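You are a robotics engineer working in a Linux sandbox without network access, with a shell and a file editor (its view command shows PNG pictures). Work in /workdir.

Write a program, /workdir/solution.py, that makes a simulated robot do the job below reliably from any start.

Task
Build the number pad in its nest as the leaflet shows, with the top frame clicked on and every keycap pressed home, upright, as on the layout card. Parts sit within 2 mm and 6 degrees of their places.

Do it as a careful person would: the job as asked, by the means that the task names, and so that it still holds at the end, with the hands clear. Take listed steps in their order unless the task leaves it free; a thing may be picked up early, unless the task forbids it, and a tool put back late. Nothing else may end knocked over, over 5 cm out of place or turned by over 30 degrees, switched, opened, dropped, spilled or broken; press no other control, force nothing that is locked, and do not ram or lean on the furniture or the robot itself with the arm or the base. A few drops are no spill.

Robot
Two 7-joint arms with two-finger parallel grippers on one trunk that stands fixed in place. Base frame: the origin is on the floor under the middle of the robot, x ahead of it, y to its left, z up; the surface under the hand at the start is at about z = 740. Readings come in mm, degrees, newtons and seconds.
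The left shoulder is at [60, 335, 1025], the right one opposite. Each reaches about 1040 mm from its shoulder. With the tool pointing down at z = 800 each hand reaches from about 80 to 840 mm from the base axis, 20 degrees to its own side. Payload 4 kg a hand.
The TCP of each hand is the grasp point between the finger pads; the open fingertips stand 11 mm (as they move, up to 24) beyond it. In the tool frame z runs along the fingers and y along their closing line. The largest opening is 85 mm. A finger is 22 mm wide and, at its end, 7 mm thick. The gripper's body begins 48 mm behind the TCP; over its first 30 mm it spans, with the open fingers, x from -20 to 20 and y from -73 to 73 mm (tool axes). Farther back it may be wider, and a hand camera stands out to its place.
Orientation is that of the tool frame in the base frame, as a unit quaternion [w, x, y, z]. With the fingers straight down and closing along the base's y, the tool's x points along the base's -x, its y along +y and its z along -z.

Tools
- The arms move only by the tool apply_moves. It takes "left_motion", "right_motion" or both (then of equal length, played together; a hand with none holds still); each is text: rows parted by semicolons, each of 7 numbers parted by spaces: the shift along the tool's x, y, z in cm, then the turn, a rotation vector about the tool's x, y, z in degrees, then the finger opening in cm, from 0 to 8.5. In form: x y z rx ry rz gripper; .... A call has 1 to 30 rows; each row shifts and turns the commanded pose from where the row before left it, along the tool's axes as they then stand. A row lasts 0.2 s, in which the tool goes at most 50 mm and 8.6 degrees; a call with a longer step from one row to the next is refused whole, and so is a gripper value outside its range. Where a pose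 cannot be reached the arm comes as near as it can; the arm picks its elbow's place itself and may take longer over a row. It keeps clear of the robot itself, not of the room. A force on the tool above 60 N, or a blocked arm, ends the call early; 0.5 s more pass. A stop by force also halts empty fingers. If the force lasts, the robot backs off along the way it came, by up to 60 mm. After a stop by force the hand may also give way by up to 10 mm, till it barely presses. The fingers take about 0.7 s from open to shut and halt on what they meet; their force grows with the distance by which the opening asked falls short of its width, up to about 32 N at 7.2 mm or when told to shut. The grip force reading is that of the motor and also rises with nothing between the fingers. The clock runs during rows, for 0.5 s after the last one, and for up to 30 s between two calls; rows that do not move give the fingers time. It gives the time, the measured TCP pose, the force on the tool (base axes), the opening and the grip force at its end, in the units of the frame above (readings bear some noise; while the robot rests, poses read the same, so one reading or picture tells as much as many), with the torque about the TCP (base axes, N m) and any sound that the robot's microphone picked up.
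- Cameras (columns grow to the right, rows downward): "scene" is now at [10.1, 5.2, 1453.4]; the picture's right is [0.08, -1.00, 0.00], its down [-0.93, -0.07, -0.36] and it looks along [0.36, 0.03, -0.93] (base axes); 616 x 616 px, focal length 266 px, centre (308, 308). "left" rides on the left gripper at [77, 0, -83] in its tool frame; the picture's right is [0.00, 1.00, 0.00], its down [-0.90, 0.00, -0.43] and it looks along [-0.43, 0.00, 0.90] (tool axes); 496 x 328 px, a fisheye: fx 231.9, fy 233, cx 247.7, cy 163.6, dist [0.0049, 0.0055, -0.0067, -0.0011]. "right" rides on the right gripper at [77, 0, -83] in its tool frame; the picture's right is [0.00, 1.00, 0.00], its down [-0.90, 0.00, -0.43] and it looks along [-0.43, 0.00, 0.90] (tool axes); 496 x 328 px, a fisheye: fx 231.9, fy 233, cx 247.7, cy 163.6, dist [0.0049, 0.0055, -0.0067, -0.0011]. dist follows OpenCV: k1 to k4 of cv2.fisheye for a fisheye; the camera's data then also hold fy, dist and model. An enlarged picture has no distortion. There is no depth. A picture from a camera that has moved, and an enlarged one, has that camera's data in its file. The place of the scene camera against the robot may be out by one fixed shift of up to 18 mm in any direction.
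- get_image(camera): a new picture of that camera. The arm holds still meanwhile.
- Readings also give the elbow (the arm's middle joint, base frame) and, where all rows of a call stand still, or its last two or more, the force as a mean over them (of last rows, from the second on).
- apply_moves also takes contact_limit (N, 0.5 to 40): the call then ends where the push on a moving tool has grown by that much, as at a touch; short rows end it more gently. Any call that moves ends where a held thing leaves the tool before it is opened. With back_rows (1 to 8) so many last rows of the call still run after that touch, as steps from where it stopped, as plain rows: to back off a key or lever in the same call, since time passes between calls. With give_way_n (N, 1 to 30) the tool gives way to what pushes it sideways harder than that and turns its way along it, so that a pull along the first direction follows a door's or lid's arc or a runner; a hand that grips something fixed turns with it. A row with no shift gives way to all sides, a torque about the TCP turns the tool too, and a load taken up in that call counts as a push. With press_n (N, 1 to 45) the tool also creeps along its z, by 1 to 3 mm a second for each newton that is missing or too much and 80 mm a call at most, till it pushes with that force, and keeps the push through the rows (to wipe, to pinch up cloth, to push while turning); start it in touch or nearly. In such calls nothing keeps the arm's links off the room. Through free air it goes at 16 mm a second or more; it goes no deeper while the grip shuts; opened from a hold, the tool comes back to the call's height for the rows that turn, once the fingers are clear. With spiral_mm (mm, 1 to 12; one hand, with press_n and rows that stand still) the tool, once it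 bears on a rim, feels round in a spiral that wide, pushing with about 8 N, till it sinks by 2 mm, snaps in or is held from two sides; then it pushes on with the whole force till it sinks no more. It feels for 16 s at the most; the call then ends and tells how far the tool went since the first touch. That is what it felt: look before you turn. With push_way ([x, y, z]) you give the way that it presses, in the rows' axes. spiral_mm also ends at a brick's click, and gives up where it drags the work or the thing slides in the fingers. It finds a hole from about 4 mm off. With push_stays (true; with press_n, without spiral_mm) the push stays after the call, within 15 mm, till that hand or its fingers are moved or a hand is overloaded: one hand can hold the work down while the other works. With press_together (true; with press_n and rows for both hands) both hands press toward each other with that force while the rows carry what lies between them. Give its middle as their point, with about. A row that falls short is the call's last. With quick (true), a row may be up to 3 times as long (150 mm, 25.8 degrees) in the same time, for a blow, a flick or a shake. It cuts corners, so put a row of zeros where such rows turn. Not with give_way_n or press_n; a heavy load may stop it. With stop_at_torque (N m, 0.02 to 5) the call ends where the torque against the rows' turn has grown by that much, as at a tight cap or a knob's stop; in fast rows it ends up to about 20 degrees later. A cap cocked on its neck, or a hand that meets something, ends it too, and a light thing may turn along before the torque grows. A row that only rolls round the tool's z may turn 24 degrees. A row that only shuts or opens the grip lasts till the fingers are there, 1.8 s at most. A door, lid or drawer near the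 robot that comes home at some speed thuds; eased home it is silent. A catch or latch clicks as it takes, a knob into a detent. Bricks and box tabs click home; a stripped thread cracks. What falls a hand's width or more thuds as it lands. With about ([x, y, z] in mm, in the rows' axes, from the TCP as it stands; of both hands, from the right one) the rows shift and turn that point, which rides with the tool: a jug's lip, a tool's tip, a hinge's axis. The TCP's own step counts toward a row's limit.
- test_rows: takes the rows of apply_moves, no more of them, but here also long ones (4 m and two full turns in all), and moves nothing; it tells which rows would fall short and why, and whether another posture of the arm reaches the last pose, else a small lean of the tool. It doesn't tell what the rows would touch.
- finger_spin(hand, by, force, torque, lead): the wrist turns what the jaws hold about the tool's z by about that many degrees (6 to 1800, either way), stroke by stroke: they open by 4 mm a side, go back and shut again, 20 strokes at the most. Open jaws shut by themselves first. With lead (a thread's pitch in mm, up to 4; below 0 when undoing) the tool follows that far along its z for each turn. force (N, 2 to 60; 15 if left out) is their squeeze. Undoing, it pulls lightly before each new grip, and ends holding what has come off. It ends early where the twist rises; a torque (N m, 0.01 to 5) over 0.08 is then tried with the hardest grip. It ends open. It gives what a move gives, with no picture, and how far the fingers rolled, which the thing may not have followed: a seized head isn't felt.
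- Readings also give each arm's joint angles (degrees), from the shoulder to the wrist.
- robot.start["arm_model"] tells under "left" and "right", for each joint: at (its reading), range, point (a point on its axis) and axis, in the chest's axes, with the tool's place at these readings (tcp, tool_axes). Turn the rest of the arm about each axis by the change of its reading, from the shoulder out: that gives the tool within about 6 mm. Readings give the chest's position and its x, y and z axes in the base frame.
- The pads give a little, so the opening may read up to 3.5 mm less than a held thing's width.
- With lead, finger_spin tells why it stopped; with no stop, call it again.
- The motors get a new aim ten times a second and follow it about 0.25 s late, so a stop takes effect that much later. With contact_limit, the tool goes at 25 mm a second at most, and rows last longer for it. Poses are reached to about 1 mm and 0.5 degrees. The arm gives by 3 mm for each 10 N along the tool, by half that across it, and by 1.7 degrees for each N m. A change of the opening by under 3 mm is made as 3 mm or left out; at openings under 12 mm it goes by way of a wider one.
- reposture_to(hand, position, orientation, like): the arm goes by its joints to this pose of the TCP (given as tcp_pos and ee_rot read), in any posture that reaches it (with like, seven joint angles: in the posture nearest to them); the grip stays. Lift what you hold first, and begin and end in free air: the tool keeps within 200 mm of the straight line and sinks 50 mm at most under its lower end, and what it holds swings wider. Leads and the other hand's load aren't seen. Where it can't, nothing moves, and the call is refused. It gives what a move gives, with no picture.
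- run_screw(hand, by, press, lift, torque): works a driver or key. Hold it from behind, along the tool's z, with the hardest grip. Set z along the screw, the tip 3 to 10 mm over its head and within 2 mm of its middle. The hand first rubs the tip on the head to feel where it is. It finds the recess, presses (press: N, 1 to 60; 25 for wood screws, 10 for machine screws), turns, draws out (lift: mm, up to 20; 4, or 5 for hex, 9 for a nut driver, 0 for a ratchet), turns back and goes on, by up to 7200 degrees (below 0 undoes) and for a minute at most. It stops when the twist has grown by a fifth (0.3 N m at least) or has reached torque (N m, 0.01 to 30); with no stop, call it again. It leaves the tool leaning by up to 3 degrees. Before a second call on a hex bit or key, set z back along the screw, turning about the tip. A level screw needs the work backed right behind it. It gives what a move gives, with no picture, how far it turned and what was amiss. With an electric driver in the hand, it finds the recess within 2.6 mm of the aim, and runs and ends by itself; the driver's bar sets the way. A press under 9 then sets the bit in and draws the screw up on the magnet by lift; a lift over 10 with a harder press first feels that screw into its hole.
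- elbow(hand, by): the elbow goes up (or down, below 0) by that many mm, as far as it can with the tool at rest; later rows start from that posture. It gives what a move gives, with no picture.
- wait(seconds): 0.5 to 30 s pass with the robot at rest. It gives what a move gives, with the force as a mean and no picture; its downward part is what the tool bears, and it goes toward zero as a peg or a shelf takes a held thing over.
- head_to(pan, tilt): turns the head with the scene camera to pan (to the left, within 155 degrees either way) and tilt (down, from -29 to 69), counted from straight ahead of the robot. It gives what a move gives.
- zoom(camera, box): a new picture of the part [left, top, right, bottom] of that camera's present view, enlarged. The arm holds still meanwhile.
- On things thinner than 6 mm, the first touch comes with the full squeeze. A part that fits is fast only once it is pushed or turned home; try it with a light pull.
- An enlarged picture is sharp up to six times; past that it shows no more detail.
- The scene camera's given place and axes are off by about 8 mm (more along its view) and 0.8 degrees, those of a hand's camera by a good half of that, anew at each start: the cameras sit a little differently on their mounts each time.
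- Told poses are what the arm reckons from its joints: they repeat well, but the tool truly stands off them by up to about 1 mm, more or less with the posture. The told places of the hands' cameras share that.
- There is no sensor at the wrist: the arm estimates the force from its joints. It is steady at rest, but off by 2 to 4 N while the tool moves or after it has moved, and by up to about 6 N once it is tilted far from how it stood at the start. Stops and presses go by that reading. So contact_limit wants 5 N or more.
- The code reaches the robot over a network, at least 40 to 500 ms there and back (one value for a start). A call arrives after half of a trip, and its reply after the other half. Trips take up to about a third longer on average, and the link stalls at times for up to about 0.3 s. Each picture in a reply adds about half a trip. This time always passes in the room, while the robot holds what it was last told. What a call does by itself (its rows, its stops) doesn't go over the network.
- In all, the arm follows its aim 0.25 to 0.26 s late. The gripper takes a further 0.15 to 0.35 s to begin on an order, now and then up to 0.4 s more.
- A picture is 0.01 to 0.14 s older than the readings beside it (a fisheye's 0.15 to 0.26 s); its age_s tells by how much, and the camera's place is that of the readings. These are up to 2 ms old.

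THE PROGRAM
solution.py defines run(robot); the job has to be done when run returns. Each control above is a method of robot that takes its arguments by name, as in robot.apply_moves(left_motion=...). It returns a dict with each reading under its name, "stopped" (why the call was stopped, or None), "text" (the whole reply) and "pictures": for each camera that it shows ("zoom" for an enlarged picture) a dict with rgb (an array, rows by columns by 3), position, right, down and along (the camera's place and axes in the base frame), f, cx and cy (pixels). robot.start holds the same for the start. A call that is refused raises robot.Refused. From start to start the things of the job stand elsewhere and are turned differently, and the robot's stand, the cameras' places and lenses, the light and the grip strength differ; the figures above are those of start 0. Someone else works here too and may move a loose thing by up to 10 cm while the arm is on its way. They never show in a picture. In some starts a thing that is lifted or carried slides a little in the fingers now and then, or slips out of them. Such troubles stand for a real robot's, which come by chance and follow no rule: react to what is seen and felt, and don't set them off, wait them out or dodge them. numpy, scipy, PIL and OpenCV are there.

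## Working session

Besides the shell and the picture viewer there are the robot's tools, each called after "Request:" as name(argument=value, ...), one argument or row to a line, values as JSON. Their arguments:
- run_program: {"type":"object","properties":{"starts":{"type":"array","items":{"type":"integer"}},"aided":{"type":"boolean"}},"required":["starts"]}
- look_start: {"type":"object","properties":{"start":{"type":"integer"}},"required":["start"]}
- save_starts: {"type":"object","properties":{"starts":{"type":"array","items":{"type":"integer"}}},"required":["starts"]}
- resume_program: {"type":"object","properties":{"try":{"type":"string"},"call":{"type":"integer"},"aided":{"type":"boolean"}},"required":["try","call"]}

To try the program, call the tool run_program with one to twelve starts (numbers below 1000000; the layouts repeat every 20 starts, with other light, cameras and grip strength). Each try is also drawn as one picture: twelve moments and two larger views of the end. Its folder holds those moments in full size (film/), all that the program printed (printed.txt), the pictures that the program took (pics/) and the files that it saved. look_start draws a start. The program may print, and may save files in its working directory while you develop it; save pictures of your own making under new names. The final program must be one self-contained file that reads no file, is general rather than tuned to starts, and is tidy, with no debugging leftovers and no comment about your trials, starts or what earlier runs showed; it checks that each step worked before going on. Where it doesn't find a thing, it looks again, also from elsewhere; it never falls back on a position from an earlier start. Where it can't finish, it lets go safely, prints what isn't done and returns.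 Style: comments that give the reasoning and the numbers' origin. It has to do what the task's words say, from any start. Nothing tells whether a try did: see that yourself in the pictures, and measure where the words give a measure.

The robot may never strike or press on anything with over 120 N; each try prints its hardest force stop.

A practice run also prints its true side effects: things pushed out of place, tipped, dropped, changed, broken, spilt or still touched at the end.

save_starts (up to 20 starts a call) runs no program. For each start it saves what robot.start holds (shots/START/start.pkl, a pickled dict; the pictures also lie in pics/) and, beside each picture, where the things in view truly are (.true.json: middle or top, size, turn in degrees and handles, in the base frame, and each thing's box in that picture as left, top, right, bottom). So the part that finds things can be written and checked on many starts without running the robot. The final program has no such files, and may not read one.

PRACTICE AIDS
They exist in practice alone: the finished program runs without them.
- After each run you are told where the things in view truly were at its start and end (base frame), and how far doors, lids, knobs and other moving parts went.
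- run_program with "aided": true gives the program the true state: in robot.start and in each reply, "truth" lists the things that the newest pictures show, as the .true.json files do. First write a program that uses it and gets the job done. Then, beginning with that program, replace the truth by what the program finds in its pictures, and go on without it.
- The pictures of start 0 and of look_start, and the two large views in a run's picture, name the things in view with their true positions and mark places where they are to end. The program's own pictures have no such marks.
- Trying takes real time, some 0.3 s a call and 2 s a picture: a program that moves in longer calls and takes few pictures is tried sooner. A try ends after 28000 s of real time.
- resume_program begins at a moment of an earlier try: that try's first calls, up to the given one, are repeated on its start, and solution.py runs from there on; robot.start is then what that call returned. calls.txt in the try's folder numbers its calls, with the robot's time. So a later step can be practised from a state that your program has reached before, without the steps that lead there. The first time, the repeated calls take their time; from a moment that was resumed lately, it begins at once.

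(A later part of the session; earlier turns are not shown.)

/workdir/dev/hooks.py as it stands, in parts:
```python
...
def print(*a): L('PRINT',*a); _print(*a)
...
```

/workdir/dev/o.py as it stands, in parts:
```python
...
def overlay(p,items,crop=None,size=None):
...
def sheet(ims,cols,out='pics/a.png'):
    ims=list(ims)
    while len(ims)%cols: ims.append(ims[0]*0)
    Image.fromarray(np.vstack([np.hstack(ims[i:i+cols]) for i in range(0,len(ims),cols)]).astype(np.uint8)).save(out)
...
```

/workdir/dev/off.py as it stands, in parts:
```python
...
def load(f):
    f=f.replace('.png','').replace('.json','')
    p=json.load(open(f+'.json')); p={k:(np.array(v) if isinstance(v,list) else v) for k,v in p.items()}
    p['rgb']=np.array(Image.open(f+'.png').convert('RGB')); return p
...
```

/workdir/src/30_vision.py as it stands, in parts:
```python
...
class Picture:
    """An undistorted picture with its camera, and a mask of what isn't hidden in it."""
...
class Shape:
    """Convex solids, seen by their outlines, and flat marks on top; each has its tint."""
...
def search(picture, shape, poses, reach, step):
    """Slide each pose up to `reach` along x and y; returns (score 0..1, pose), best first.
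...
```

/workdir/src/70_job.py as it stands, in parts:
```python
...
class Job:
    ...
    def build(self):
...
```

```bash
            off = apply(np.linalg.inv(raised(arm.nest, layer.seat)) @ T, layer.body) - layer.body
            if np.abs(off).max() < 3:
                return layer is not TOP_FRAME or self.press(arm, pose((0, 0, FRAME_TOP)), (32, 42))
            held = self.pick_layer(arm, layer, T, half_turn)
            self.place_layer(arm, layer, held)
            T = raised(arm.nest, layer.seat)
        return False

    def pick_layer(self, arm, layer, T, half_turn):
        """Returns the layer's pose in the tool's frame."""
        grasp = self.layer_grasp(arm, layer, T, half_turn)
        arm.go(raised(grasp, 14), within=1.5)
        if arm.lower(grasp, row_mm=4) > 2:
            raise Mishap('the fingers met something')
        arm.set_grip(layer.width - layer.squeeze)
        held = np.linalg.inv(arm.tool) @ T
        arm.rise(row_mm=15)
        if not layer.width - 1.5 < arm.opening < layer.width + 4:
            arm.set_grip(layer.width + 12)
            raise Mishap('not in the fingers')
        return held

    def place_layer(self, arm, layer, held):
        arm.travel(raised(arm.nest, PINS + 7) @ np.linalg.inv(held), still=2)
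        for _ in range(3):
            picture = arm.look(arm.nest[:3, 3] + [0, 0, PINS], 85)
            expected = arm.tool @ held
            guesses = [expected @ nudge([0, 0, 0, 0, pitch, 0]) for pitch in (0, -5, 5)]
            T, agreement = fit(picture, layer.shape, search(picture, layer.shape, guesses, 8, 0.8)[0][1],
                               [4, 3, 3, 2, 6, 3], (3, 1.5, 0.8, 0.6), expected, arm.tool[:3, :3])
            if agreement < 0.5:
                raise Mishap('not seen in the fingers')
            held = np.linalg.inv(arm.tool) @ T
            picture.hide(apply(T, layer.body * [1.04, 1.06, 1]))
            nest = self.refit_nest(arm, picture, NEST)
            arm.go(raised(nest, PINS + 2) @ np.linalg.inv(held), within=0.35, still=1)
            # Down till the fingertips are all but on the floor, or the frame on the walls.
            goal = raised(nest, layer.seat + 1) @ np.linalg.inv(held)
            goal = raised(goal, max(0, nest[2, 3] + FLOOR + 0.5 + tip_reach(layer.width) - goal[2, 3]))
            if arm.lower(goal, row_mm=2) < 2.5:
                break
            arm.go(raised(nest, PINS + 7) @ np.linalg.inv(held), still=2)
        else:
            arm.lower(goal, row_mm=2)
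        arm.set_grip(layer.width + 9)
        arm.rise()

    @staticmethod
    def refit_nest(arm, picture, shape):
        """The nest as reckoned in this posture, which may differ from others by a millimetre."""
        nest, agreement = fit(picture, shape, arm.nest, [1.5, 1.5, 0.7, 0.15, 0.15, 0.4])
        return nest if agreement > 0.4 else arm.nest

    def press(self, arm, place, forces):
        """Press with shut fingers on that place of the nest; returns whether a snap was heard."""
        top = arm.nest @ place
        yaw = yaw_of(top) + 90 * round((yaw_of(arm.tool @ DOWN) - yaw_of(top)) / 90)
        start = tool_at(flat(*top[:3, 3], yaw), 0)
        if arm.grip > 0:
            arm.set_grip(0)
        for force in forces:
            arm.go(raised(start, 4), within=0.8)
            before = len(arm.heard)
            arm.move(still=10, press_n=force)
            snapped = 'snap' in arm.heard[before:]
            arm.move(raised(start, 20))
            if snapped:
                break
        arm.rise()
        return snapped

    # Finding the keycaps

    def hide_fixtures(self, picture, nest):
        """Mask the white bolt tabs and the pad, neither of which is a loose cap."""
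        for corners in BOLT_TABS + [block(104, 67, PLATE, KEY_TOP)]:
            picture.hide(apply(nest, corners))

    def note(self, caps):
        """Take newly seen caps into the list of loose ones, in place of older accounts."""
        # Drawings on the leaflet can pass for a tipped cap, but they lie beyond the mat.
        caps = [cap for cap in caps if cap.score > 0.9 and cap.name or cap.score > 0.66 and self.mat.holds(cap.middle)]
        self.loose = caps + [old for old in self.loose
                             if all(old.distance(cap.middle) > 14 and (not cap.name or cap.name != old.name) for cap in caps)]
        return caps

    def candidate(self, name):
        """That key's cap, or else a tipped cap of its colour, which shows no name."""
        named = [cap for cap in self.loose if cap.name == name]
        tipped = [cap for cap in self.loose if not cap.name and cap.tint == CAP_TINTS[name]]
        return max(named or tipped, key=lambda cap: cap.score, default=None)

    def survey(self, wanted):
        """Read the table in tiles at the scene camera's sharpest, till the wanted caps are found."""
        tiles = [(x, y) for x in (-110, 110) for y in (-130, 110, -370)]
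        tiles += [(x, 350) for x in (-110, 110)] + [(x, y) for x in (-300, 290) for y in (-130, 110, -370)]
        seen = []
        for x, y in tiles:
            middle = self.nest[:3, 3] + [x, y, 0]
            picture = self.overview(middle, 130)
            self.hide_fixtures(picture, self.nest)
            seen = distinct(seen + caps_in(picture, middle, 170))
            self.note(seen)
            if all(any(cap.name == name for cap in self.loose) for name in wanted):
                return
            if (x, y) == tiles[5] and all(self.candidate(name) for name in wanted):
                return

    def view_cap(self, arm, cap):
        """The cap at that place as the hand camera shows it."""
        picture = arm.look(cap.middle, 48)
        self.hide_fixtures(picture, arm.nest)
        self.loose = [other for other in self.loose if other.distance(cap.middle) > 14]
        # It lies on the table, in a hole of the carrier, or on the plate or the carrier.
        for height in (0, 4, 10):
            near = [c for c in caps_in(picture, np.r_[cap.middle[:2], arm.table + height], 40, 1.5, (cap.tint,))
                    if c.distance(cap.middle) < 25]
            if near and near[0].score > (0.75 if near[0].tilt else 1.0):
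                break
        found = self.note(near)
        if not found:
            raise Mishap('not where it was')
        return min(found, key=lambda c: c.distance(cap.middle))

    # Moving the keycaps

    def grasps(self, cap):
        """Lists of (fingertip frame, tilt in which to set the cap down), the better lists first."""
        yaw = np.degrees(np.arctan2(-cap.pose[0, 1], cap.pose[1, 1]))
        quarters = [yaw + quarter for quarter in (0, 90, 180, 270)]

        def tips(height, yaw, lean=0):
            return flat(*cap.middle[:2], cap.level + height, yaw) @ nudge([0, 0, 0, 0, lean, 0])

        if cap.tilt == UPRIGHT:
            height = CAP_HEIGHT - CAP_GRIP_DEPTH
            # Beyond the upright hand's reach it leans, and brings the cap nearer first.
            return [[(tips(height, a), None) for a in quarters]] + [
                [(tips(height - 1, a, side * lean), UPRIGHT) for a in quarters for side in (-1, 1)] for lean in (12, 24)]
        # A tipped cap is taken across the axis it tips about, just above the carrier's height, and
        # set down one resting pose further up. That leans the hand by 48 degrees, camera uppermost.
        if cap.tilt != ON_TOP:
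            return [[(tips(11.5, yaw + 180), {LEANING: UPRIGHT, ON_SIDE: LEANING}[cap.tilt])],
                    [(tips(11.5, yaw + a, lean), cap.tilt) for a in (0, 180) for lean in (0, -15, 15)]]
        # From its top onto its side takes another 30 degrees at the grip, and so a free spot.
        by_stem = [(tips(12.5, a), ON_TOP) for a in quarters]
        if self.spot is None or cap.distance(self.spot) > 15:
            return [by_stem]
        return [[(tips(7.5, a, -30), ON_SIDE + 5) for a in quarters], by_stem]

    def crowding(self, cap, grasp):
        """What the nearness of other things costs this grasp, in rows."""
        pads = apply(grasp, [(x, y, tip_reach(CAP_OPENING)) for x in (-8, 8) for y in (-19, 19)])
        cost = sum(3 * max(0, 8 - self.mat.room_at(pad)) for pad in pads)
        for other in self.loose:
            if other.distance(cap.middle) > 14:
                cost += sum(15 * max(0, 18 - other.distance(pad)) for pad in pads)
        # The camera stands 77 mm out from the fingers. The cards rise at the mat's far edge.
        camera = apply(grasp, (95, 0, -83))
        if camera[0] > self.nest[0, 3] and not self.mat.holds(camera):
            cost += 100
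        if camera[2] < self.nest[2, 3] + 80:
            cost += 3 * max(0, 30 - self.mat.room_at(camera))
        return cost

    def releases(self, arm, cap, tips, tilt):
        """Poses in which this arm might let the cap go at the free spot."""
        if self.spot is None or cap.distance(self.spot) > 15 and any(c.distance(self.spot) < 45 for c in self.loose):
            self.spot = self.mat.free_spot(self.loose)
        # Turning up happens about the closing line, with the hand leaning back toward its shoulder.
        way = self.spot - arm.shoulder
        for aside in (0, -45, 45):
            yaw = np.degrees(np.arctan2(way[1], way[0])) + aside + (180 if tilt != cap.tilt else 0)
            R = turn('z', yaw) @ turn('y', cap.tilt - tilt) @ turn('z', -yaw_of(tips)) @ cap.pose[:3, :3]
            lowest = (np.vstack([CAP_BODY, CAP_STEM]) @ R.T)[:, 2].min()
            yield pose(np.r_[self.spot[:2], arm.table] - np.r_[(R @ CAP_MIDDLE)[:2], lowest], R)

    def plan(self, cap):
        """The cheapest way to move this cap on."""
        for options in self.grasps(cap):
            best, cheapest = None, np.inf
            for arm in self.arms:
                for tips, tilt in options:
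                    grasp = tool_at(tips, 16)
                    cost = self.crowding(cap, grasp)
                    if cost >= cheapest or arm.effort([arm.above(grasp), grasp]) + cost >= cheapest:
                        continue
                    for release in [None] if tilt is None else self.releases(arm, cap, tips, tilt):
                        end = (self.seat(arm.nest, cap.name) if release is None else release) @ np.linalg.inv(cap.pose) @ grasp
                        total = cost + arm.effort([arm.above(grasp), grasp, arm.above(grasp), arm.above(end), end])
                        if total < cheapest:
                            best, cheapest = Transfer(arm, grasp, release), total
            if best:
                return best
        for arm in self.arms:
            arm.reset_posture()
        raise Mishap('out of reach')

    @staticmethod
    def seat(nest, name):
        return nest @ pose((*HOLES[name], KEY_TOP))

    def fit_key(self, name):
        """One step toward getting this key in: put it in, or else turn a tipped cap up."""
        if not self.candidate(name):
            self.survey([name])
        cap = self.candidate(name)
        if not cap:
            raise Mishap('not found')
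        transfer = self.plan(cap)
        for _ in range(4):
            arm = self.use(transfer.arm)
            arm.travel(arm.above(transfer.grasp), grip=CAP_OPENING, still=2)
            cap = self.view_cap(arm, cap)
            if cap.name not in (name, None):
                return False
            transfer = self.plan(cap)
            miss = np.linalg.inv(arm.tool) @ arm.above(transfer.grasp)
            if transfer.arm is arm and np.linalg.norm(miss[:3, 3]) < 12 and np.linalg.norm(rotvec(miss)) < 20:
                break
        else:
            return False
        held = self.pick_cap(arm, cap, transfer.grasp)
        if transfer.release is not None:
            self.set_down(arm, cap, transfer.release, held)
            return False
        self.insert(arm, name, held)
        if not self.in_hole(arm, [name]):
            raise Mishap('not in its hole')
        if not self.press(arm, pose((*HOLES[name], KEY_TOP)), (16, 28)):
            print('key %s: no snap heard' % name)
        return True

    def pick_cap(self, arm, cap, grasp):
        """Returns the cap's pose in the tool's frame."""
        arm.go(raised(grasp, 14), within=1.0)
        if arm.lower(grasp, row_mm=4) > 2:
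            raise Mishap('the fingers met something')
        self.loose = [other for other in self.loose if other is not cap]
        arm.set_grip(0)
        held = np.linalg.inv(arm.tool) @ cap.pose
        held[1, 3] = 0      # the fingers centre it
        arm.rise(row_mm=15)
        if arm.opening < 3:
            raise Mishap('not in the fingers')
        return held

    def set_down(self, arm, cap, release, held):
        goal = raised(release, 0.3) @ np.linalg.inv(held)
        arm.travel(raised(goal, 10), within=1.5)
        arm.lower(goal, row_mm=2)
        arm.set_grip(CAP_OPENING)
        arm.rise(row_mm=15)
        tilt = min((UPRIGHT, LEANING, ON_SIDE, ON_TOP), key=lambda tilt: abs(tilt - tilt_of(release)))
        expected = cap._replace(pose=release, tilt=tilt)
        self.loose.append(expected)
        arm.travel(arm.above(tool_at(flat(*expected.middle, yaw_of(arm.tool @ DOWN)), 16)), still=2)
        self.view_cap(arm, expected)

    def insert(self, arm, name, held):
        """Start the stem in its hole and let go; the cap drops the last 4 mm."""
        shape = cap_shape(CAP_TINTS[name], name)
        entry = FRAME_TOP + CAP_HEIGHT - KEY_TOP      # height over its seat at which the stem enters
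        arm.travel(raised(self.seat(arm.nest, name), entry + 8) @ np.linalg.inv(held), still=2)
        for _ in range(3):
            expected = arm.tool @ held
            picture = arm.look(expected[:3, 3] - [0, 0, 8], 52)
            # Between the pads it can slide, and swing about the closing line.
            guesses = [arm.tool @ nudge([0, 0, 0, 0, pitch, 0]) @ held for pitch in (0, -7, 7, -14, 14)]
            guesses = [pose(expected[:3, 3], guess[:3, :3]) for guess in guesses]
            T, agreement = fit(picture, shape, search(picture, shape, guesses, 6, 0.3)[0][1],
                               [3, 1, 1, 1.5, 6, 2], (1.0, 0.5, 0.4), expected, arm.tool[:3, :3])
            if agreement < 0.4:
                raise Mishap('not seen in the fingers')
            held = np.linalg.inv(arm.tool) @ T
            for placed in [T] + [self.seat(arm.nest, key) for key in KEYS if key in self.done]:
                picture.hide(apply(placed, np.vstack([CAP_BODY, CAP_STEM]) * [1.15, 1.15, 1]))
            nest = self.refit_nest(arm, picture, PAD)
            seated = self.seat(nest, name) @ np.linalg.inv(held)
            arm.go(raised(seated, entry + 1.8), within=0.35, still=1)
            # As deep as the fingertips can go without touching the neighbouring keys.
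            tips = apply(seated, rectangle(20, 30, tip_reach(16)))[:, 2].min()
            if arm.lower(raised(seated, max(entry - 3, nest[2, 3] + KEY_TOP + 0.6 - tips)), row_mm=1.5) < 1.2:
                break
            arm.go(raised(seated, entry + 8), still=2)
        else:
            raise Mishap('the stem does not enter')
        arm.set_grip(25)
        arm.move(raised(arm.tool, 14), row_mm=8)
        arm.go(raised(seated, 35), grip=0, still=2)

    def in_hole(self, arm, names):
        """Which of these keys show their legend upright at their seat. A cap that stands on the
        frame is 6 mm higher, which shifts its legend by 3 mm in the slanted view."""
        seats = [self.seat(arm.nest, name) for name in names]
        picture = arm.look(np.mean(seats, 0)[:3, 3], 35 + 2 * len(names))
        return [name for name, seat in zip(names, seats) if legend_match(picture, seat, name, 1.5) > 0.7]

    # The whole

    def build(self):
        self.attempt('the nest', self.find_nest, 1)
        for arm in reversed(self.arms):
            self.attempt('the %s camera' % arm.side, partial(self.calibrate, arm), 3)
        self.attempt('the table', self.map_table, 3)
        for layer in (MEMBRANE, DOME_SHEET, TOP_FRAME):
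            self.attempt('the ' + layer.name, partial(self.lay, layer), 6)
            self.done.append(layer.name)
        self.survey(KEYS)
        for name in KEYS:
            self.attempt('key ' + name, partial(self.fit_key, name), 16)
            self.done.append(name)


def run(robot):
    job = Job(robot)
    try:
        job.build()
    except (Mishap, robot.Refused) as problem:
        print('Stopped:', problem)
    job.let_go()
    job.use(None)
    missing = [name for name in [layer.name for layer in (MEMBRANE, DOME_SHEET, TOP_FRAME)] + KEYS if name not in job.done]
    print('Not done: ' + ', '.join(missing) if missing else 'The number pad is built.')
EOF
sed -i 's/from functools import cache/from functools import cache, partial/' src/00_head.py
cat > dev/hooks.py <<'EOF'


# ---- development only
import pickle, traceback, time as _time
_log=open('log.txt','w'); _rec=[]; _state={'t':0}
def L(*a): _log.write('%6.1f '%_state['t']+' '.join(str(x) for x in a)+'\n'); _log.flush()
np.set_printoptions(precision=2,suppress=True,linewidth=200)
def _six(T): return np.r_[T[:3,3],rotvec(T)]
def _who(n=2):
    import sys; f=sys._getframe(n); names=[]
    while f and len(names)<3:
        if f.f_code.co_name not in('w','<listcomp>','<genexpr>','attempt','build','run'): names.append(f.f_code.co_name)
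        f=f.f_back
    return '<'.join(names)
_print=print
def print(*a): L('PRINT',*a); _print(*a)
def _hook():
    global fit, caps_in, search
    mv=Arm.move
    def w(self,goal=None,grip=None,**k):
        who=_who(); h=len(self.heard)
        try: return mv(self,goal,grip,**k)
        finally:
            _state['t']=self.readings['t']; T=self.tool
            L(' ',self.side[0],who,T[:3,3],'yaw %.0f'%yaw_of(T@DOWN),'' if goal is None else 'err %s'%(T-goal)[:3,3],'open %.1f'%self.opening,'F',np.array(self.readings[self.side+'_contact_force']).round(),'q',self.joints.round().astype(int),self.readings['stopped'] or '',self.heard[h:])
    Arm.move=w
    lk=Camera.look
    def w(self,point,radius,carrier=np.eye(4)):
        p=lk(self,point,radius,carrier); p.n=len(_rec); _rec.append(dict(n=p.n,who=_who(),cam=self.name,rgb=cv2.imencode('.png',p.rgb.astype(np.uint8))[1],camera=p.camera,f=p.f,centre=p.centre,tool=carrier,point=point,fits=[],t=_state['t'],pic=p,done=list(_state['job'].done),nest=[a.nest for a in _state['job'].arms])); L('PIC',p.n,self.name,_who()); return p
    Camera.look=w
    ft=fit
    def w(picture,shape,T,doubt,reaches=(2.0,1.0,.6),prior=None,axes=np.eye(3)):
        R,a=ft(picture,shape,T,doubt,reaches,prior,axes); who=_who()
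        if not who.startswith('identify'):
            P=T if prior is None else prior
            L('FIT',who.split('<')[0],'%.2f'%a,_six(R),'d',np.r_[(R-P)[:3,3]@axes,rotvec(R[:3,:3]@P[:3,:3].T)@axes]); _rec[picture.n]['fits'].append((shape.spacing,shape.solids,shape.marks,R,P,a))
        return R,a
    fit=w
    ci=caps_in
    def w(picture,centre,*a,**k):
        r=ci(picture,centre,*a,**k); L('CAPS z%.0f'%centre[2],'; '.join('%s %s %d %.2f %s'%(c.name,c.tint[0],c.tilt,c.score,np.r_[c.middle[:2],c.level].round(1)) for c in r))
        for c in r: s=cap_shape(c.tint,c.name); _rec[picture.n]['fits'].append((s.spacing,s.solids,s.marks,c.pose,c.pose,c.score))
        return r
    caps_in=w
    for nm in('lay','fit_key','in_hole','press','calibrate'):
        def mk(f,nm):
            def w(self,*a,**k):
                if nm in('lay','fit_key'): L('==',nm,getattr(a[0],'name',a[0]))
                r=f(self,*a,**k); L('RET',nm,r,_six(a[0].camera.error) if nm=='calibrate' else ''); return r
            return w
        setattr(Job,nm,mk(getattr(Job,nm),nm))
    ini=Job.__init__
    def w(self,robot): ini(self,robot); _state['job']=self
    Job.__init__=w
_hook(); _run=run
def run(robot):
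    t0=_time.process_time()
    try: _run(robot)
    except Exception: print(traceback.format_exc()[-900:])
    finally:
        for r in _rec: r['clear']=np.packbits(r.pop('pic').clear)
        j=_state['job']; L('cpu',_time.process_time()-t0)
        pickle.dump(dict(rec=_rec,mat=j.mat and (j.mat.area,j.mat.room),nest=j.nest),open('rec.pkl','wb'))
EOF
cat > build.sh <<'EOF'
#!/bin/bash
cd /workdir; cat src/*.py > solution.py; [ "$1" = dev ] && cat dev/hooks.py $2 >> solution.py; python3 -m py_compile solution.py && wc -l solution.py
EOF
chmod +x build.sh; ./build.sh dev
cat > dev/a9.py <<'EOF'
exec(open('dev/o.py').read())
class R:
    def __init__(s,st): s.start=st
for s in range(20):
    st=pickle.load(open(f'shots/{s}/start.pkl','rb')); job=Job(R(st)); t={}
    for f in glob.glob(f'shots/{s}/**/*.true.json',recursive=True):
        j=json.load(open(f)); t.update({x['name']:x for x in (j if isinstance(j,list) else j.get('things',j))})
    for a in job.arms:
        w=a.route(a.joints,a.tool,a.parking); assert w
        x,y,z,ww=Rotation.from_matrix(a.parking[:3,:3]).as_quat()
        a.readings={a.side+'_ee_rot':[ww,x,y,z],a.side+'_tcp_pos':a.parking[:3,3],a.side+'_joint angles':w[1]}
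    out=[]
    for l in(MEMBRANE,DOME_SHEET,TOP_FRAME):
        x=t[l.name]; T=flat(*x['centre'][:2],757,x['yaw']+90)
        for a in job.arms: a.nest=flat(480,0,740)
        e=[a.effort([a.above(g),g,a.above(g),a.above(job.layer_grasp(a,l,raised(a.nest,15),h))]) for a in job.arms for h in(0,180) for g in[job.layer_grasp(a,l,T,h)]]
        out.append('%s %s'%(x['centre'][:2],np.round(e).tolist()))
    print(s,*out)
EOF
python3 dev/a9.py
```

```text
1308 solution.py
0 [378.0, 255.0] [18.0, 31.0, 27.0, 27.0] [404.0, 170.0] [17.0, 29.0, 24.0, 25.0] [353.0, 339.0] [19.0, 33.0, inf, inf]
1 [425.0, 309.0] [18.0, 33.0, inf, inf] [461.0, 228.0] [18.0, 31.0, 26.0, 26.0] [390.0, 389.0] [19.0, 35.0, inf, inf]
2 [500.0, 182.0] [18.0, 30.0, 24.0, 24.0] [543.0, 105.0] [19.0, 30.0, 23.0, 23.0] [458.0, 259.0] [18.0, 32.0, 59.0, 57.0]
3 [576.0, 240.0] [20.0, 30.0, inf, inf] [590.0, 153.0] [19.0, 28.0, 71.0, 71.0] [563.0, 327.0] [21.0, 32.0, inf, inf]
4 [415.0, 297.0] [18.0, 31.0, 86.0, 84.0] [432.0, 211.0] [18.0, 29.0, 25.0, 26.0] [397.0, 383.0] [inf, 33.0, inf, inf]
5 [522.0, 289.0] [20.0, 29.0, inf, inf] [513.0, 202.0] [19.0, 27.0, 35.0, 35.0] [532.0, 377.0] [21.0, 30.0, inf, inf]
6 [468.0, 198.0] [18.0, 27.0, 25.0, 28.0] [464.0, 110.0] [18.0, 25.0, 22.0, 26.0] [472.0, 286.0] [18.0, 28.0, inf, inf]
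7 [431.0, 246.0] [19.0, 28.0, 27.0, 29.0] [424.0, 159.0] [17.0, 26.0, 23.0, 27.0] [439.0, 334.0] [87.0, 30.0, inf, inf]
8 [436.0, 248.0] [18.0, 28.0, 27.0, 29.0] [429.0, 160.0] [17.0, 26.0, 23.0, 27.0] [442.0, 336.0] [20.0, 30.0, inf, inf]
9 [343.0, 176.0] [18.0, 30.0, 25.0, 25.0] [371.0, 93.0] [17.0, 28.0, 21.0, 23.0] [314.0, 259.0] [19.0, 32.0, 28.0, 28.0]
10 [358.0, 264.0] [18.0, 33.0, 28.0, 28.0] [392.0, 183.0] [18.0, 31.0, 25.0, 25.0] [323.0, 345.0] [18.0, 34.0, 102.0, 101.0]
11 [514.0, 320.0] [19.0, 30.0, inf, inf] [514.0, 232.0] [18.0, 28.0, 89.0, 89.0] [514.0, 408.0] [21.0, 32.0, inf, inf]
12 [488.0, 312.0] [85.0, 28.0, inf, inf] [466.0, 227.0] [19.0, 26.0, 26.0, 30.0] [511.0, 397.0] [85.0, 30.0, inf, inf]
13 [549.0, 235.0] [20.0, 33.0, inf, inf] [594.0, 160.0] [20.0, 32.0, 98.0, 97.0] [503.0, 311.0] [19.0, 34.0, inf, inf]
14 [471.0, 240.0] [19.0, 28.0, 44.0, 43.0] [465.0, 152.0] [18.0, 26.0, 23.0, 27.0] [477.0, 328.0] [19.0, 29.0, inf, inf]
15 [426.0, 238.0] [21.0, 26.0, 27.0, 32.0] [389.0, 158.0] [19.0, 24.0, 23.0, 30.0] [463.0, 318.0] [82.0, 27.0, inf, inf]
16 [445.0, 199.0] [18.0, 28.0, 25.0, 28.0] [448.0, 111.0] [17.0, 26.0, 22.0, 26.0] [443.0, 287.0] [19.0, 30.0, 110.0, 110.0]
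17 [483.0, 330.0] [20.0, 29.0, inf, inf] [470.0, 243.0] [19.0, 28.0, 47.0, 48.0] [496.0, 417.0] [86.0, 31.0, inf, inf]
18 [413.0, 102.0] [17.0, 27.0, 21.0, 24.0] [434.0, 16.0] [18.0, 26.0, 19.0, 23.0] [393.0, 187.0] [18.0, 29.0, 25.0, 26.0]
19 [323.0, 271.0] [18.0, 31.0, 29.0, 29.0] [339.0, 184.0] [18.0, 29.0, 25.0, 26.0] [306.0, 357.0] [20.0, 33.0, inf, inf]
```

```bash
cd /workdir
cat > dev/v.py <<'EOF'
# python3 dev/v.py RUNDIR cols size n1 n2 ... (n or 'who:substr'); -c crops on the first fit
exec(open('dev/o.py').read())
def recpic(r):
    p=Picture.__new__(Picture); p.rgb=cv2.imdecode(r['rgb'],1).astype(np.float32); p.camera,p.f,p.centre=r['camera'],r['f'],r['centre']; p.tints={}
    p.clear=np.unpackbits(r['clear'])[:p.rgb.shape[0]*p.rgb.shape[1]].reshape(p.rgb.shape[:2]); return p
def recshape(f):
    s=Shape.__new__(Shape); s.spacing,s.solids,s.marks=f[:3]; return s
def recs(d): return pickle.load(open(f'runs/{d}/rec.pkl','rb'))['rec']
if __name__=='__main__' and len(sys.argv)>3 and sys.argv[0].endswith('v.py'):
    args=sys.argv[3:]; ims=[]; raw='-r' in args; crop=[float(a[2:]) for a in args if a.startswith('-c')]
    for a in args:
        if a.startswith('-'): continue
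        if '_start' in a: R=recs(a); d=a; continue
        for r in ([R[int(a)]] if a.isdigit() else [r for r in R if r['who'].startswith(a)]):
            p=recpic(r)
            if raw: p.clear[:]=1
            im=overlay(p,[] if raw else [(recshape(f),f[3]) for f in r['fits']],(np.array(r['point'],float),crop[0]) if crop else None,int(sys.argv[2]))
            cv2.putText(im,f"{d[9:]}:{r['n']} {r['who'][:14]}",(2,12),0,.45,(255,255,0)); ims.append(im)
    sheet(ims,int(sys.argv[1]))
EOF
```

```text
(no output)
```

Request:
run_program(
  starts=[0,3,6,7],
)

```text
start 0: the program ran to its end; ended at 1571 s after 821 calls; force stops 1, the hardest at 60 N; side effects: none; picture: runs/011_start0/film.png
truly, at the start (base frame, mm): green membrane middle [378.0, 255.0, 757.0], turned -73.0 degrees; blue dome sheet middle [404.0, 170.0, 759.0], turned -73.0 degrees; top frame middle [353.0, 339.0, 761.0], turned -73.0 degrees; seven keycap middle [306.0, -148.0, 749.0], turned -71.0 degrees; eight keycap middle [347.0, -63.0, 749.0], turned 72.0 degrees; nine keycap middle [508.0, 66.0, 749.0], turned 140.0 degrees; four keycap middle [277.0, -225.0, 749.0], turned -160.0 degrees; five keycap middle [299.0, -2.0, 749.0], turned 108.0 degrees; six keycap middle [508.0, -313.0, 749.0], turned 91.0 degrees; one keycap middle [553.0, -93.0, 749.0], turned 171.0 degrees; two keycap middle [540.0, -145.0, 749.0], turned 114.0 degrees; three keycap middle [500.0, -171.0, 749.0], turned 121.0 degrees; zero keycap middle [497.0, 111.0, 749.0], turned -83.0 degrees; delete keycap middle [326.0, -353.0, 749.0], turned -156.0 degrees; enter keycap middle [285.0, -352.0, 749.0], turned -146.0 degrees; keycap carrier middle [410.0, -190.0, 745.0], turned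 -90.0 degrees
truly, at the end (base frame, mm): green membrane middle [411.0, 25.0, 755.0], turned -90.0 degrees; blue dome sheet middle [411.0, 25.0, 758.0], turned -90.0 degrees; top frame middle [410.0, 25.0, 766.0], turned -90.0 degrees; seven keycap middle [431.0, 44.0, 772.0], turned -90.0 degrees; eight keycap middle [431.0, 25.0, 772.0], turned -90.0 degrees; nine keycap middle [431.0, 6.0, 772.0], turned -91.0 degrees; four keycap middle [412.0, 44.0, 772.0], turned -90.0 degrees; five keycap middle [412.0, 25.0, 772.0], turned -89.0 degrees; six keycap middle [412.0, 6.0, 772.0], turned -90.0 degrees; one keycap middle [393.0, 44.0, 772.0], turned -90.0 degrees; two keycap middle [393.0, 25.0, 772.0], turned -91.0 degrees; three keycap middle [393.0, 6.0, 772.0], turned -91.0 degrees; zero keycap middle [374.0, 44.0, 772.0], turned -91.0 degrees; delete keycap middle [374.0, 25.0, 772.0], turned -91.0 degrees; enter keycap middle [285.0, -352.0, 749.0], turned -146.0 degrees; yellow connector box middle [290.0, -570.0, 748.0], turned -87.0 degrees
key 9: stopped in row 5 (right hand): the held thing left the tool; the commanded pose is now the measured one
key 9: stopped in row 3 (right hand): the held thing left the tool; the commanded pose is now the measured one
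key 4: stopped in row 1 (left hand): the force on the tool passed its limit at 60 N (the readings are from after the stop); the commanded pose is now the measured one
key 5: stopped in row 3 (left hand): the held thing left the tool; the commanded pose is now the measured one
key 5: stopped in row 11 (left hand): the held thing left the tool; the commanded pose is now the measured one
key 5: not in the fingers
key 5: not in the fingers
key 6: stopped in row 3 (right hand): the held thing left the tool; the commanded pose is now the measured one
key 1: not in the fingers
key 2: stopped in row 1 (left hand): the held thing left the tool; the commanded pose is now the measured one
key 3: not in the fingers
key ENT: the left arm fell short
key ENT: the left arm fell short
key ENT: the left arm fell short
key ENT: the left arm fell short
key ENT: the left arm fell short
key ENT: the left arm fell short
key ENT: the left arm fell short
key ENT: the left arm fell short
key ENT: the left arm fell short
key ENT: the left arm fell short
key ENT: the left arm fell short
key ENT: the left arm fell short
key ENT: the left arm fell short
key ENT: the left arm fell short
key ENT: the left arm fell short
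key ENT: the left arm fell short
Stopped: gave up on key ENT
Not done: ENT

start 3: the program ran to its end; ended at 1538 s after 885 calls; force stops 0; side effects: none; picture: runs/011_start3/film.png
truly, at the start (base frame, mm): green membrane middle [576.0, 240.0, 757.0], turned -81.0 degrees; blue dome sheet middle [590.0, 153.0, 759.0], turned -81.0 degrees; top frame middle [563.0, 327.0, 761.0], turned -81.0 degrees; seven keycap middle [623.0, -132.0, 749.0], turned 145.0 degrees; eight keycap middle [342.0, -336.0, 749.0], turned 143.0 degrees; nine keycap middle [478.0, 94.0, 749.0], turned -180.0 degrees; four keycap middle [574.0, -125.0, 749.0], turned 12.0 degrees; five keycap middle [480.0, -376.0, 749.0], turned -135.0 degrees; six keycap middle [433.0, 100.0, 749.0], turned 34.0 degrees; one keycap middle [347.0, -279.0, 749.0], turned 93.0 degrees; two keycap middle [370.0, 37.0, 749.0], turned -118.0 degrees; three keycap middle [620.0, -184.0, 749.0], turned 134.0 degrees; zero keycap middle [618.0, 44.0, 749.0], turned 65.0 degrees; delete keycap middle [395.0, -23.0, 749.0], turned 1.0 degrees; enter keycap middle [621.0, -7.0, 749.0], turned -150.0 degrees; keycap carrier middle [510.0, -240.0, 745.0], turned -90.0 degrees
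truly, at the end (base frame, mm): green membrane middle [511.0, -25.0, 755.0], turned -90.0 degrees; blue dome sheet middle [510.0, -25.0, 758.0], turned -90.0 degrees; top frame middle [511.0, -25.0, 766.0], turned -90.0 degrees; seven keycap middle [531.0, -6.0, 772.0], turned -90.0 degrees; eight keycap middle [531.0, -25.0, 772.0], turned -90.0 degrees; nine keycap middle [531.0, -44.0, 772.0], turned -89.0 degrees; four keycap middle [512.0, -6.0, 772.0], turned -89.0 degrees; five keycap middle [512.0, -25.0, 772.0], turned -90.0 degrees; six keycap middle [512.0, -44.0, 772.0], turned -90.0 degrees; one keycap middle [493.0, -6.0, 772.0], turned -90.0 degrees; two keycap middle [493.0, -25.0, 772.0], turned -90.0 degrees; three keycap middle [493.0, -44.0, 772.0], turned -90.0 degrees; zero keycap middle [474.0, -6.0, 772.0], turned -90.0 degrees; delete keycap middle [474.0, -25.0, 772.0], turned -91.0 degrees; enter keycap middle [474.0, -44.0, 772.0], turned -90.0 degrees; blue plug middle [359.0, 577.0, 746.0], turned -180.0 degrees
key 7: not in the fingers
key 7: the fingers met something
key 7: the fingers met something
key 7: stopped in row 3 (right hand): the held thing left the tool; the commanded pose is now the measured one
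key 7: stopped in row 4 (right hand): the held thing left the tool; the commanded pose is now the measured one
key 5: stopped in row 4 (right hand): the held thing left the tool; the commanded pose is now the measured one
key 5: stopped in row 3 (right hand): the held thing left the tool; the commanded pose is now the measured one
key 5: not in the fingers
key 5: stopped in row 3 (left hand): the held thing left the tool; the commanded pose is now the measured one
key 5: stopped in row 3 (right hand): the held thing left the tool; the commanded pose is now the measured one
key 2: stopped in row 3 (left hand): the held thing left the tool; the commanded pose is now the measured one
key 3: stopped in row 3 (right hand): the held thing left the tool; the commanded pose is now the measured one
key 3: stopped in row 1 (right hand): the held thing left the tool; the commanded pose is now the measured one
key 3: stopped in row 3 (right hand): the held thing left the tool; the commanded pose is now the measured one
key 3: stopped in row 4 (right hand): the held thing left the tool; the commanded pose is now the measured one
The number pad is built.

start 6: the program ran to its end; ended at 693 s after 319 calls; force stops 0; side effects: none; picture: runs/011_start6/film.png
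truly, at the start (base frame, mm): green membrane middle [468.0, 198.0, 757.0], turned -93.0 degrees; blue dome sheet middle [464.0, 110.0, 759.0], turned -93.0 degrees; top frame middle [472.0, 286.0, 761.0], turned -93.0 degrees; seven keycap middle [315.0, -208.0, 749.0], turned 39.0 degrees; eight keycap middle [311.0, -143.0, 749.0], turned 83.0 degrees; nine keycap middle [297.0, -279.0, 749.0], turned -157.0 degrees; four keycap middle [304.0, -56.0, 749.0], turned 131.0 degrees; five keycap middle [562.0, -63.0, 749.0], turned 142.0 degrees; six keycap middle [282.0, 69.0, 749.0], turned 166.0 degrees; one keycap middle [375.0, -207.0, 749.0], turned 171.0 degrees; two keycap middle [285.0, -383.0, 749.0], turned 143.0 degrees; three keycap middle [567.0, 10.0, 749.0], turned 110.0 degrees; zero keycap middle [524.0, 28.0, 749.0], turned 36.0 degrees; delete keycap middle [569.0, -262.0, 749.0], turned -136.0 degrees; enter keycap middle [533.0, -177.0, 749.0], turned 148.0 degrees; keycap carrier middle [460.0, -290.0, 745.0], turned -90.0 degrees
truly, at the end (base frame, mm): green membrane middle [460.0, -75.0, 755.0], turned -90.0 degrees; blue dome sheet middle [460.0, -76.0, 758.0], turned -90.0 degrees; top frame middle [460.0, -75.0, 766.0], turned -90.0 degrees; seven keycap middle [432.0, -56.0, 778.0], turned -88.0 degrees; eight keycap middle [311.0, -143.0, 749.0], turned 83.0 degrees; nine keycap middle [297.0, -279.0, 749.0], turned -157.0 degrees; four keycap middle [304.0, -56.0, 749.0], turned 131.0 degrees; five keycap middle [562.0, -63.0, 749.0], turned 142.0 degrees; six keycap middle [282.0, 69.0, 749.0], turned 166.0 degrees; one keycap middle [375.0, -207.0, 749.0], turned 171.0 degrees; two keycap middle [285.0, -383.0, 749.0],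 turned 143.0 degrees; three keycap middle [567.0, 10.0, 749.0], turned 110.0 degrees; zero keycap middle [524.0, 28.0, 749.0], turned 36.0 degrees; delete keycap middle [569.0, -262.0, 749.0], turned -136.0 degrees; enter keycap middle [533.0, -177.0, 749.0], turned 148.0 degrees; blue plug middle [309.0, 527.0, 746.0], turned -180.0 degrees
the blue dome sheet: not in the fingers
key 7: stopped in row 17 (right hand): the held thing left the tool; the commanded pose is now the measured one
key 7: stopped in row 3 (right hand): the held thing left the tool; the commanded pose is now the measured one
key 7: stopped in row 3 (left hand): the held thing left the tool; the commanded pose is now the measured one
key 7: stopped in row 1 (left hand): the held thing left the tool; the commanded pose is now the measured one
key 7: not found
key 7: not found
key 7: not found
key 7: not found
key 7: not found
key 7: not found
Stopped: gave up on key 7
Not done: 7, 8, 9, 4, 5, 6, 1, 2, 3, 0, DEL, ENT

start 7: the program ran to its end; ended at 757 s after 441 calls; force stops 0; side effects: none; picture: runs/011_start7/film.png
truly, at the start (base frame, mm): green membrane middle [431.0, 246.0, 757.0], turned -95.0 degrees; blue dome sheet middle [424.0, 159.0, 759.0], turned -95.0 degrees; top frame middle [439.0, 334.0, 761.0], turned -95.0 degrees; seven keycap middle [610.0, 59.0, 749.0], turned 14.0 degrees; eight keycap middle [364.0, -114.0, 749.0], turned 16.0 degrees; nine keycap middle [643.0, -149.0, 749.0], turned -127.0 degrees; four keycap middle [376.0, 9.0, 749.0], turned 65.0 degrees; five keycap middle [377.0, -224.0, 749.0], turned -146.0 degrees; six keycap middle [575.0, -121.0, 749.0], turned -95.0 degrees; one keycap middle [419.0, -234.0, 749.0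], turned -54.0 degrees; two keycap middle [564.0, 148.0, 749.0], turned -30.0 degrees; three keycap middle [615.0, -97.0, 749.0], turned 138.0 degrees; zero keycap middle [403.0, -55.0, 749.0], turned 51.0 degrees; delete keycap middle [441.0, -124.0, 749.0], turned 127.0 degrees; enter keycap middle [632.0, 20.0, 749.0], turned -123.0 degrees; parts rest middle [431.0, 246.0, 748.0], turned -95.0 degrees
truly, at the end (base frame, mm): green membrane middle [510.0, -24.0, 755.0], turned -90.0 degrees; blue dome sheet middle [510.0, -25.0, 758.0], turned -90.0 degrees; top frame middle [510.0, -25.0, 766.0], turned -90.0 degrees; seven keycap middle [531.0, -5.0, 772.0], turned -90.0 degrees; eight keycap middle [531.0, -24.0, 772.0], turned -90.0 degrees; nine keycap middle [531.0, -43.0, 772.0], turned -90.0 degrees; four keycap middle [512.0, -6.0, 772.0], turned -90.0 degrees; five keycap middle [512.0, -25.0, 772.0], turned -91.0 degrees; six keycap middle [512.0, -44.0, 772.0], turned -91.0 degrees; one keycap middle [493.0, -6.0, 772.0], turned -91.0 degrees; two keycap middle [493.0, -25.0, 772.0], turned -91.0 degrees; three keycap middle [493.0, -44.0, 772.0], turned -90.0 degrees; zero keycap middle [474.0, -6.0, 772.0], turned -90.0 degrees; delete keycap middle [474.0, -25.0, 772.0], turned -90.0 degrees; enter keycap middle [474.0, -44.0, 772.0], turned -89.0 degrees; blue plug middle [359.0, 576.0, 746.0], turned 180.0 degrees
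key 7: stopped in row 4 (left hand): the held thing left the tool; the commanded pose is now the measured one
key 7: stopped in row 3 (left hand): the held thing left the tool; the commanded pose is now the measured one
The number pad is built.
```

```bash
cd /workdir
cat > dev/lg.sh <<'EOF'
#!/bin/bash
# lg.sh RUN t0 t1 : compact log
awk -v a=$2 -v b=$3 '$1>=a && $1<=b' runs/$1/log.txt | grep -v ' PIC ' | sed -E 's/q \[[^]]*\]//; s/; the commanded.*//; s/\[ +/[/g; s/ +/ /g; s/([0-9])\. /\1 /g; s/<[a-z_]*<[a-z_]*//' | cut -c1-170
EOF
chmod +x dev/lg.sh; grep -E '==|cpu' runs/011_start7/log.txt | awk '{printf "%s %s %s; ",$1,$3,$4}'; echo; T=$(grep 'fit_key 8' runs/011_start7/log.txt | head -1 | awk '{print $1}'); dev/lg.sh 011_start7 $T $(echo "$T+36" | bc)
```

```text
52.9 lay green; 79.6 lay blue; 108.6 lay top; 155.5 fit_key 7; 190.1 fit_key 7; 244.4 fit_key 7; 265.7 fit_key 7; 276.1 fit_key 7; 331.1 fit_key 7; 352.4 fit_key 7; 386.0 fit_key 8; 417.9 fit_key 9; 449.9 fit_key 4; 483.4 fit_key 5; 516.1 fit_key 6; 547.4 fit_key 1; 579.9 fit_key 2; 612.9 fit_key 3; 648.8 fit_key 0; 683.6 fit_key DEL; 718.8 fit_key ENT; 756.6 92.110392296 ; bash: bc: command not found
```

```bash
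cd /workdir && cat > dev/slips.py <<'EOF'
import sys,re,glob
for d in sorted(glob.glob('runs/%s*/'%sys.argv[1])):
    L=open(d+'log.txt').read().splitlines(); out=[]
    for i,l in enumerate(L):
        if 'set_grip<pick_cap' in l:
            o=float(re.search(r'open (\S+)',l)[1]); z=float(re.search(r'\[([^]]*)\]',l)[1].split()[2])
            cap=[x for x in L[:i] if 'CAPS' in x][-1]; tilt=cap.split()[5]; res='ok'
            for m in L[i+1:]:
                if 'left the tool' in m: res='SLIP@%s z%s'%(m.split()[2].split('<')[-1][:6],re.search(r'\[([^]]*)\]',m)[1].split()[2][:3]); break
                if 'PRINT' in m: res='X'; break
                if 'set_grip<' in m: break
            out.append('%s/%.1f/%.1f %s'%(tilt,z,o,res))
    print(d,'; '.join(out))
EOF
python3 dev/slips.py 011
```

```text
runs/011_start0/ 0/779.6/15.5 ok; 0/779.8/15.5 ok; 0/779.0/15.5 SLIP@fit_ke z829; 180/777.0/8.0 ok; 180/768.9/18.1 ok; 97/776.7/18.1 ok; 48/777.2/17.2 ok; 0/783.0/0.0 SLIP@pick_c z806; 97/776.3/18.1 ok; 48/776.1/17.6 ok; 0/779.3/15.5 ok; 0/782.9/0.0 X; 48/776.7/17.6 ok; 0/778.8/15.5 ok; 0/783.3/0.0 SLIP@pick_c z807; 97/778.0/18.1 ok; 48/775.4/18.1 ok; 0/779.4/15.5 SLIP@fit_ke z830; 0/783.4/0.0 X; 0/776.3/18.1 ok; 48/776.9/17.2 ok; 0/782.9/0.0 X; 97/779.0/18.1 ok; 48/776.8/17.6 ok; 0/778.9/16.0 ok; 0/783.2/0.0 SLIP@pick_c z806; 97/778.2/18.1 ok; 48/776.4/17.6 ok; 0/779.2/15.5 ok; 0/779.3/0.0 X; 97/778.7/18.1 ok; 48/776.2/17.6 ok; 0/779.0/16.0 ok; 0/779.5/15.5 SLIP@fit_ke z829; 97/778.7/18.1 ok; 48/775.6/18.1 ok; 0/779.4/15.5 ok; 0/780.1/0.0 X; 97/776.2/18.1 ok; 48/776.1/18.1 ok; 0/779.5/15.5 ok; 0/779.4/15.5 ok; 0/778.2/16.0 okTraceback (most recent call last):
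  File "/workdir/dev/slips.py", line 9, in <module>
    if 'left the tool' in m: res='SLIP@%s z%s'%(m.split()[2].split('<')[-1][:6],re.search(r'\[([^]]*)\]',m)[1].split()[2][:3]); break
                                                                                ~~~~~~~~~~~~~~~~~~~~~~~~~~~^^^
TypeError: 'NoneType' object is not subscriptable
```

```bash
cd /workdir && sed -i "s/if 'left the tool' in m: res/if 'left the tool' in m and 'PRINT' not in m: res/" dev/slips.py && python3 dev/slips.py 011 | tail -3 | cut -c1-900; dev/lg.sh 011_start7 155 191 | head -40; dev/lg.sh 011_start7 386 418
```

```text
runs/011_start3/ 0/779.8/0.0 X; 48/776.9/17.1 ok; 0/782.9/0.0 SLIP@pick_c z807; 97/779.0/18.0 ok; 48/776.5/17.7 ok; 0/783.0/0.0 SLIP@pick_c z808; 97/778.2/18.0 ok; 48/775.1/18.0 ok; 0/778.9/15.7 ok; 0/779.0/15.7 ok; 0/778.3/15.9 ok; 0/778.4/15.7 ok; 0/783.0/0.0 SLIP@pick_c z809; 97/776.5/18.0 ok; 48/776.4/17.7 ok; 0/782.9/0.0 SLIP@pick_c z806; 97/777.0/18.0 ok; 48/776.2/17.7 ok; 0/780.1/0.0 X; 97/775.4/18.0 ok; 48/776.6/17.1 ok; 0/782.8/0.0 SLIP@pick_c z806; 97/777.0/18.0 ok; 48/776.1/17.7 ok; 0/782.9/0.0 SLIP@pick_c z807; 97/776.4/18.0 ok; 48/774.9/18.0 ok; 0/778.5/15.7 ok; 0/778.6/15.9 ok; 0/777.5/15.9 ok; 0/782.6/0.0 SLIP@pick_c z806; 97/777.6/18.0 ok; 48/776.4/17.7 ok; 0/779.2/15.7 ok; 0/783.1/0.0 SLIP@pick_c z806; 97/779.3/18.0 ok; 48/777.3/17.1 ok; 0/782.5/0.0 X; 97/778.1/18.0 ok; 48/776.0/17.7 ok; 0/783.0/0.0 SLIP@pick_c z806; 97/775.8/18.0 ok; 48/775.3/18.0 ok; 0/782.2/0.0 SLIP@p
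runs/011_start6/ 0/780.0/15.6 SLIP@fit_ke z830; 97/777.8/18.0 ok; 48/777.0/17.6 ok; 0/783.4/0.0 SLIP@pick_c z807; 97/776.0/18.0 ok; 48/775.8/18.0 ok; 0/783.0/0.0 SLIP@pick_c z806; 97/777.1/18.0 ok; 48/776.4/17.6 ok; 0/779.7/15.6 SLIP@insert z819
runs/011_start7/ 0/783.0/0.0 SLIP@pick_c z811; 97/777.1/18.0 ok; 48/776.2/18.0 ok; 0/783.3/0.0 SLIP@pick_c z807; 97/775.9/18.0 ok; 48/775.7/18.0 ok; 0/778.6/16.0 ok; 0/778.6/15.6 ok; 0/777.9/16.0 ok; 0/777.9/16.0 ok; 0/778.5/16.0 ok; 0/778.6/16.0 ok; 0/778.6/16.0 ok; 0/778.1/16.0 ok; 0/779.5/15.6 ok; 0/778.1/16.0 ok; 0/777.3/16.0 ok; 0/777.2/16.0 ok
 155.5 l park [331.1 429.8 1000.6] yaw 45 err [1.1 -0.2 0.6] open 0.0 F [1 1 3.] 
 155.5 CAPS z740 1 w 0 1.23 [418.2 -232.5 740.2]; 8 w 0 1.22 [362.1 -114.2 740.2]; 0 w 0 1.22 [401.7 -55 740.2]; 5 w 0 1.22 [375.3 -222.6 740.2]; DEL r 0 1.18 [440.1 -123
 155.5 CAPS z740 4 w 0 1.23 [374.3 8.8 740.2]
 155.5 CAPS z740 
 155.5 CAPS z740 3 w 0 1.22 [614.6 -96.9 740.2]; 9 w 0 1.18 [643.5 -148.8 740.2]; 6 w 0 1.13 [574.8 -120.5 740.2]; DEL r 0 0.98 [440.3 -123.5 740.2]; None w 97 0.58 [685.
 155.5 CAPS z740 2 w 0 1.20 [562.7 148 740.2]; 7 w 0 1.18 [610.3 58.9 740.2]; ENT g 0 1.07 [632.5 20.1 740.2]; None w 97 0.71 [762.8 -60.5 740.2]; None w 180 0.66 [794.1 
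 155.5 == fit_key 7
 182.1 l go [609.8 59.7 828.7] yaw 105 err [-0.53 0.85 -1.5 ] open 30.0 F [2 0 2.] 
 182.1 CAPS z740 7 w 0 1.22 [609.8 58.6 742 ]
 184.0 l go [610.5 58.5 793.8] yaw 104 err [0.73 -0.11 -0.12] open 30.0 F [2 1 2.] 
 185.9 l lower [609 58.9 780.1] yaw 104 err [-0.77 0.29 0.18] open 30.0 F [2 -1 3.] 
 187.7 l set_grip [610.5 58.2 783 ] yaw 104 open 0.0 F [2 -1 6.] 
 189.1 l go [609.5 58.8 811.1] yaw 104 err [-1 0.6 -19.1] open 0.0 F [0 2 2.] stopped in row 4 (left hand): the held thing left the tool
 189.1 PRINT key 7: stopped in row 4 (left hand): the held thing left the tool
 190.1 l go [609.1 59.4 829.8] yaw 104 err [-0.4 0.6 -0.4] open 0.0 F [0 -2 2.] 
 190.1 == fit_key 7
 386.0 r go [530.2 -7.9 829.4] yaw 0 err [0.1 -0.3 -0.1] open 0.0 F [-0 -1 0.] 
 386.0 RET press True 
 386.0 RET fit_key True 
 386.0 == fit_key 8
 388.8 r go [361.8 -113.9 829.5] yaw 16 err [-0.29 0.32 0 ] open 30.0 F [1 -1 -1.] 
 388.8 CAPS z740 8 w 0 1.24 [363.9 -115.2 740 ]
 390.8 r go [363.6 -115.4 791.6] yaw 16 err [-0.33 -0.18 -0.34] open 30.0 F [0 -1 0.] 
 392.7 r lower [364.8 -115.3 778.2] yaw 16 err [0.87 -0.08 0.26] open 30.0 F [-1 0 1.] 
 394.2 r set_grip [364.8 -115.3 778.6] yaw 16 open 15.6 F [-1 0 2.] 
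 396.0 r go [365.2 -115.3 829.1] yaw 16 err [0.4 0 -0.4] open 15.6 F [-0 -1 -1.] 
 399.7 r travel [530.9 -26.5 829 ] yaw -90 err [-0.28 0.09 -0.5 ] open 15.6 F [0 -2 0.] 
 401.1 r go [531.3 -27.2 816.1] yaw -90 err [0.12 -0.61 -0.02] open 15.6 F [-0 -1 1.] 
 401.1 FIT insert 0.98 [531.32 -26.29 795.18 0.26 1.62 1.62] d [0.03 0.13 -0.2 1.45 0.09 -1.77]
 401.1 FIT refit_nest 0.76 [510.34 -26.58 739.84 0.02 0.08 0.31] d [0.22 -0.71 0.34 0.02 0.08 0.05]
 402.9 r go [530.9 -27.4 811 ] yaw -91 err [0.1 -0.1 0.98] open 15.6 F [-1 -0 -0.] 
 404.1 r go [531 -27.5 809.5] yaw -92 err [0.2 -0.2 -0.52] open 15.6 F [-1 -1 0.] 
 405.3 r go [530.7 -26.3 809.5] yaw -92 err [-0.1 1 -0.52] open 15.6 F [-1 -2 0.] 
 407.1 r lower [530.2 -27.5 806.5] yaw -92 err [-0.6 -0.2 0.72] open 15.6 F [0 -0 1.] 
 408.6 r set_grip [530.2 -27.5 806.5] yaw -92 open 25.6 F [0 -1 1.] 
 410.0 r insert<module> [530.9 -27.7 820.8] yaw -92 err [0.7 -0.2 0.3] open 25.6 F [-0 0 -2.] 
 411.4 r go [530.6 -27.9 836.5] yaw -91 err [-0.2 -0.6 -0.22] open 0.0 F [-1 0 -1.] 
 411.4 RET in_hole ['8'] 
 413.0 r go [531.6 -25.5 808.2] yaw -90 err [0.48 0.28 0 ] open 0.0 F [0 -2 -0.] 
 415.9 r press<module> [532.5 -24.7 803.8] yaw -90 open 0.0 F [-1 -2 15.] heard: snap
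 416.9 r press<module> [530 -26.5 814.1] yaw -90 err [-1.12 -0.72 -10.1 ] open 0.0 F [-0 -1 -1.] 
 417.9 r go [530.2 -26.2 830.6] yaw -90 err [0.2 0.3 1.1] open 0.0 F [-0 -1 -1.] 
 417.9 RET press True 
 417.9 RET fit_key True 
 417.9 == fit_key 9
```

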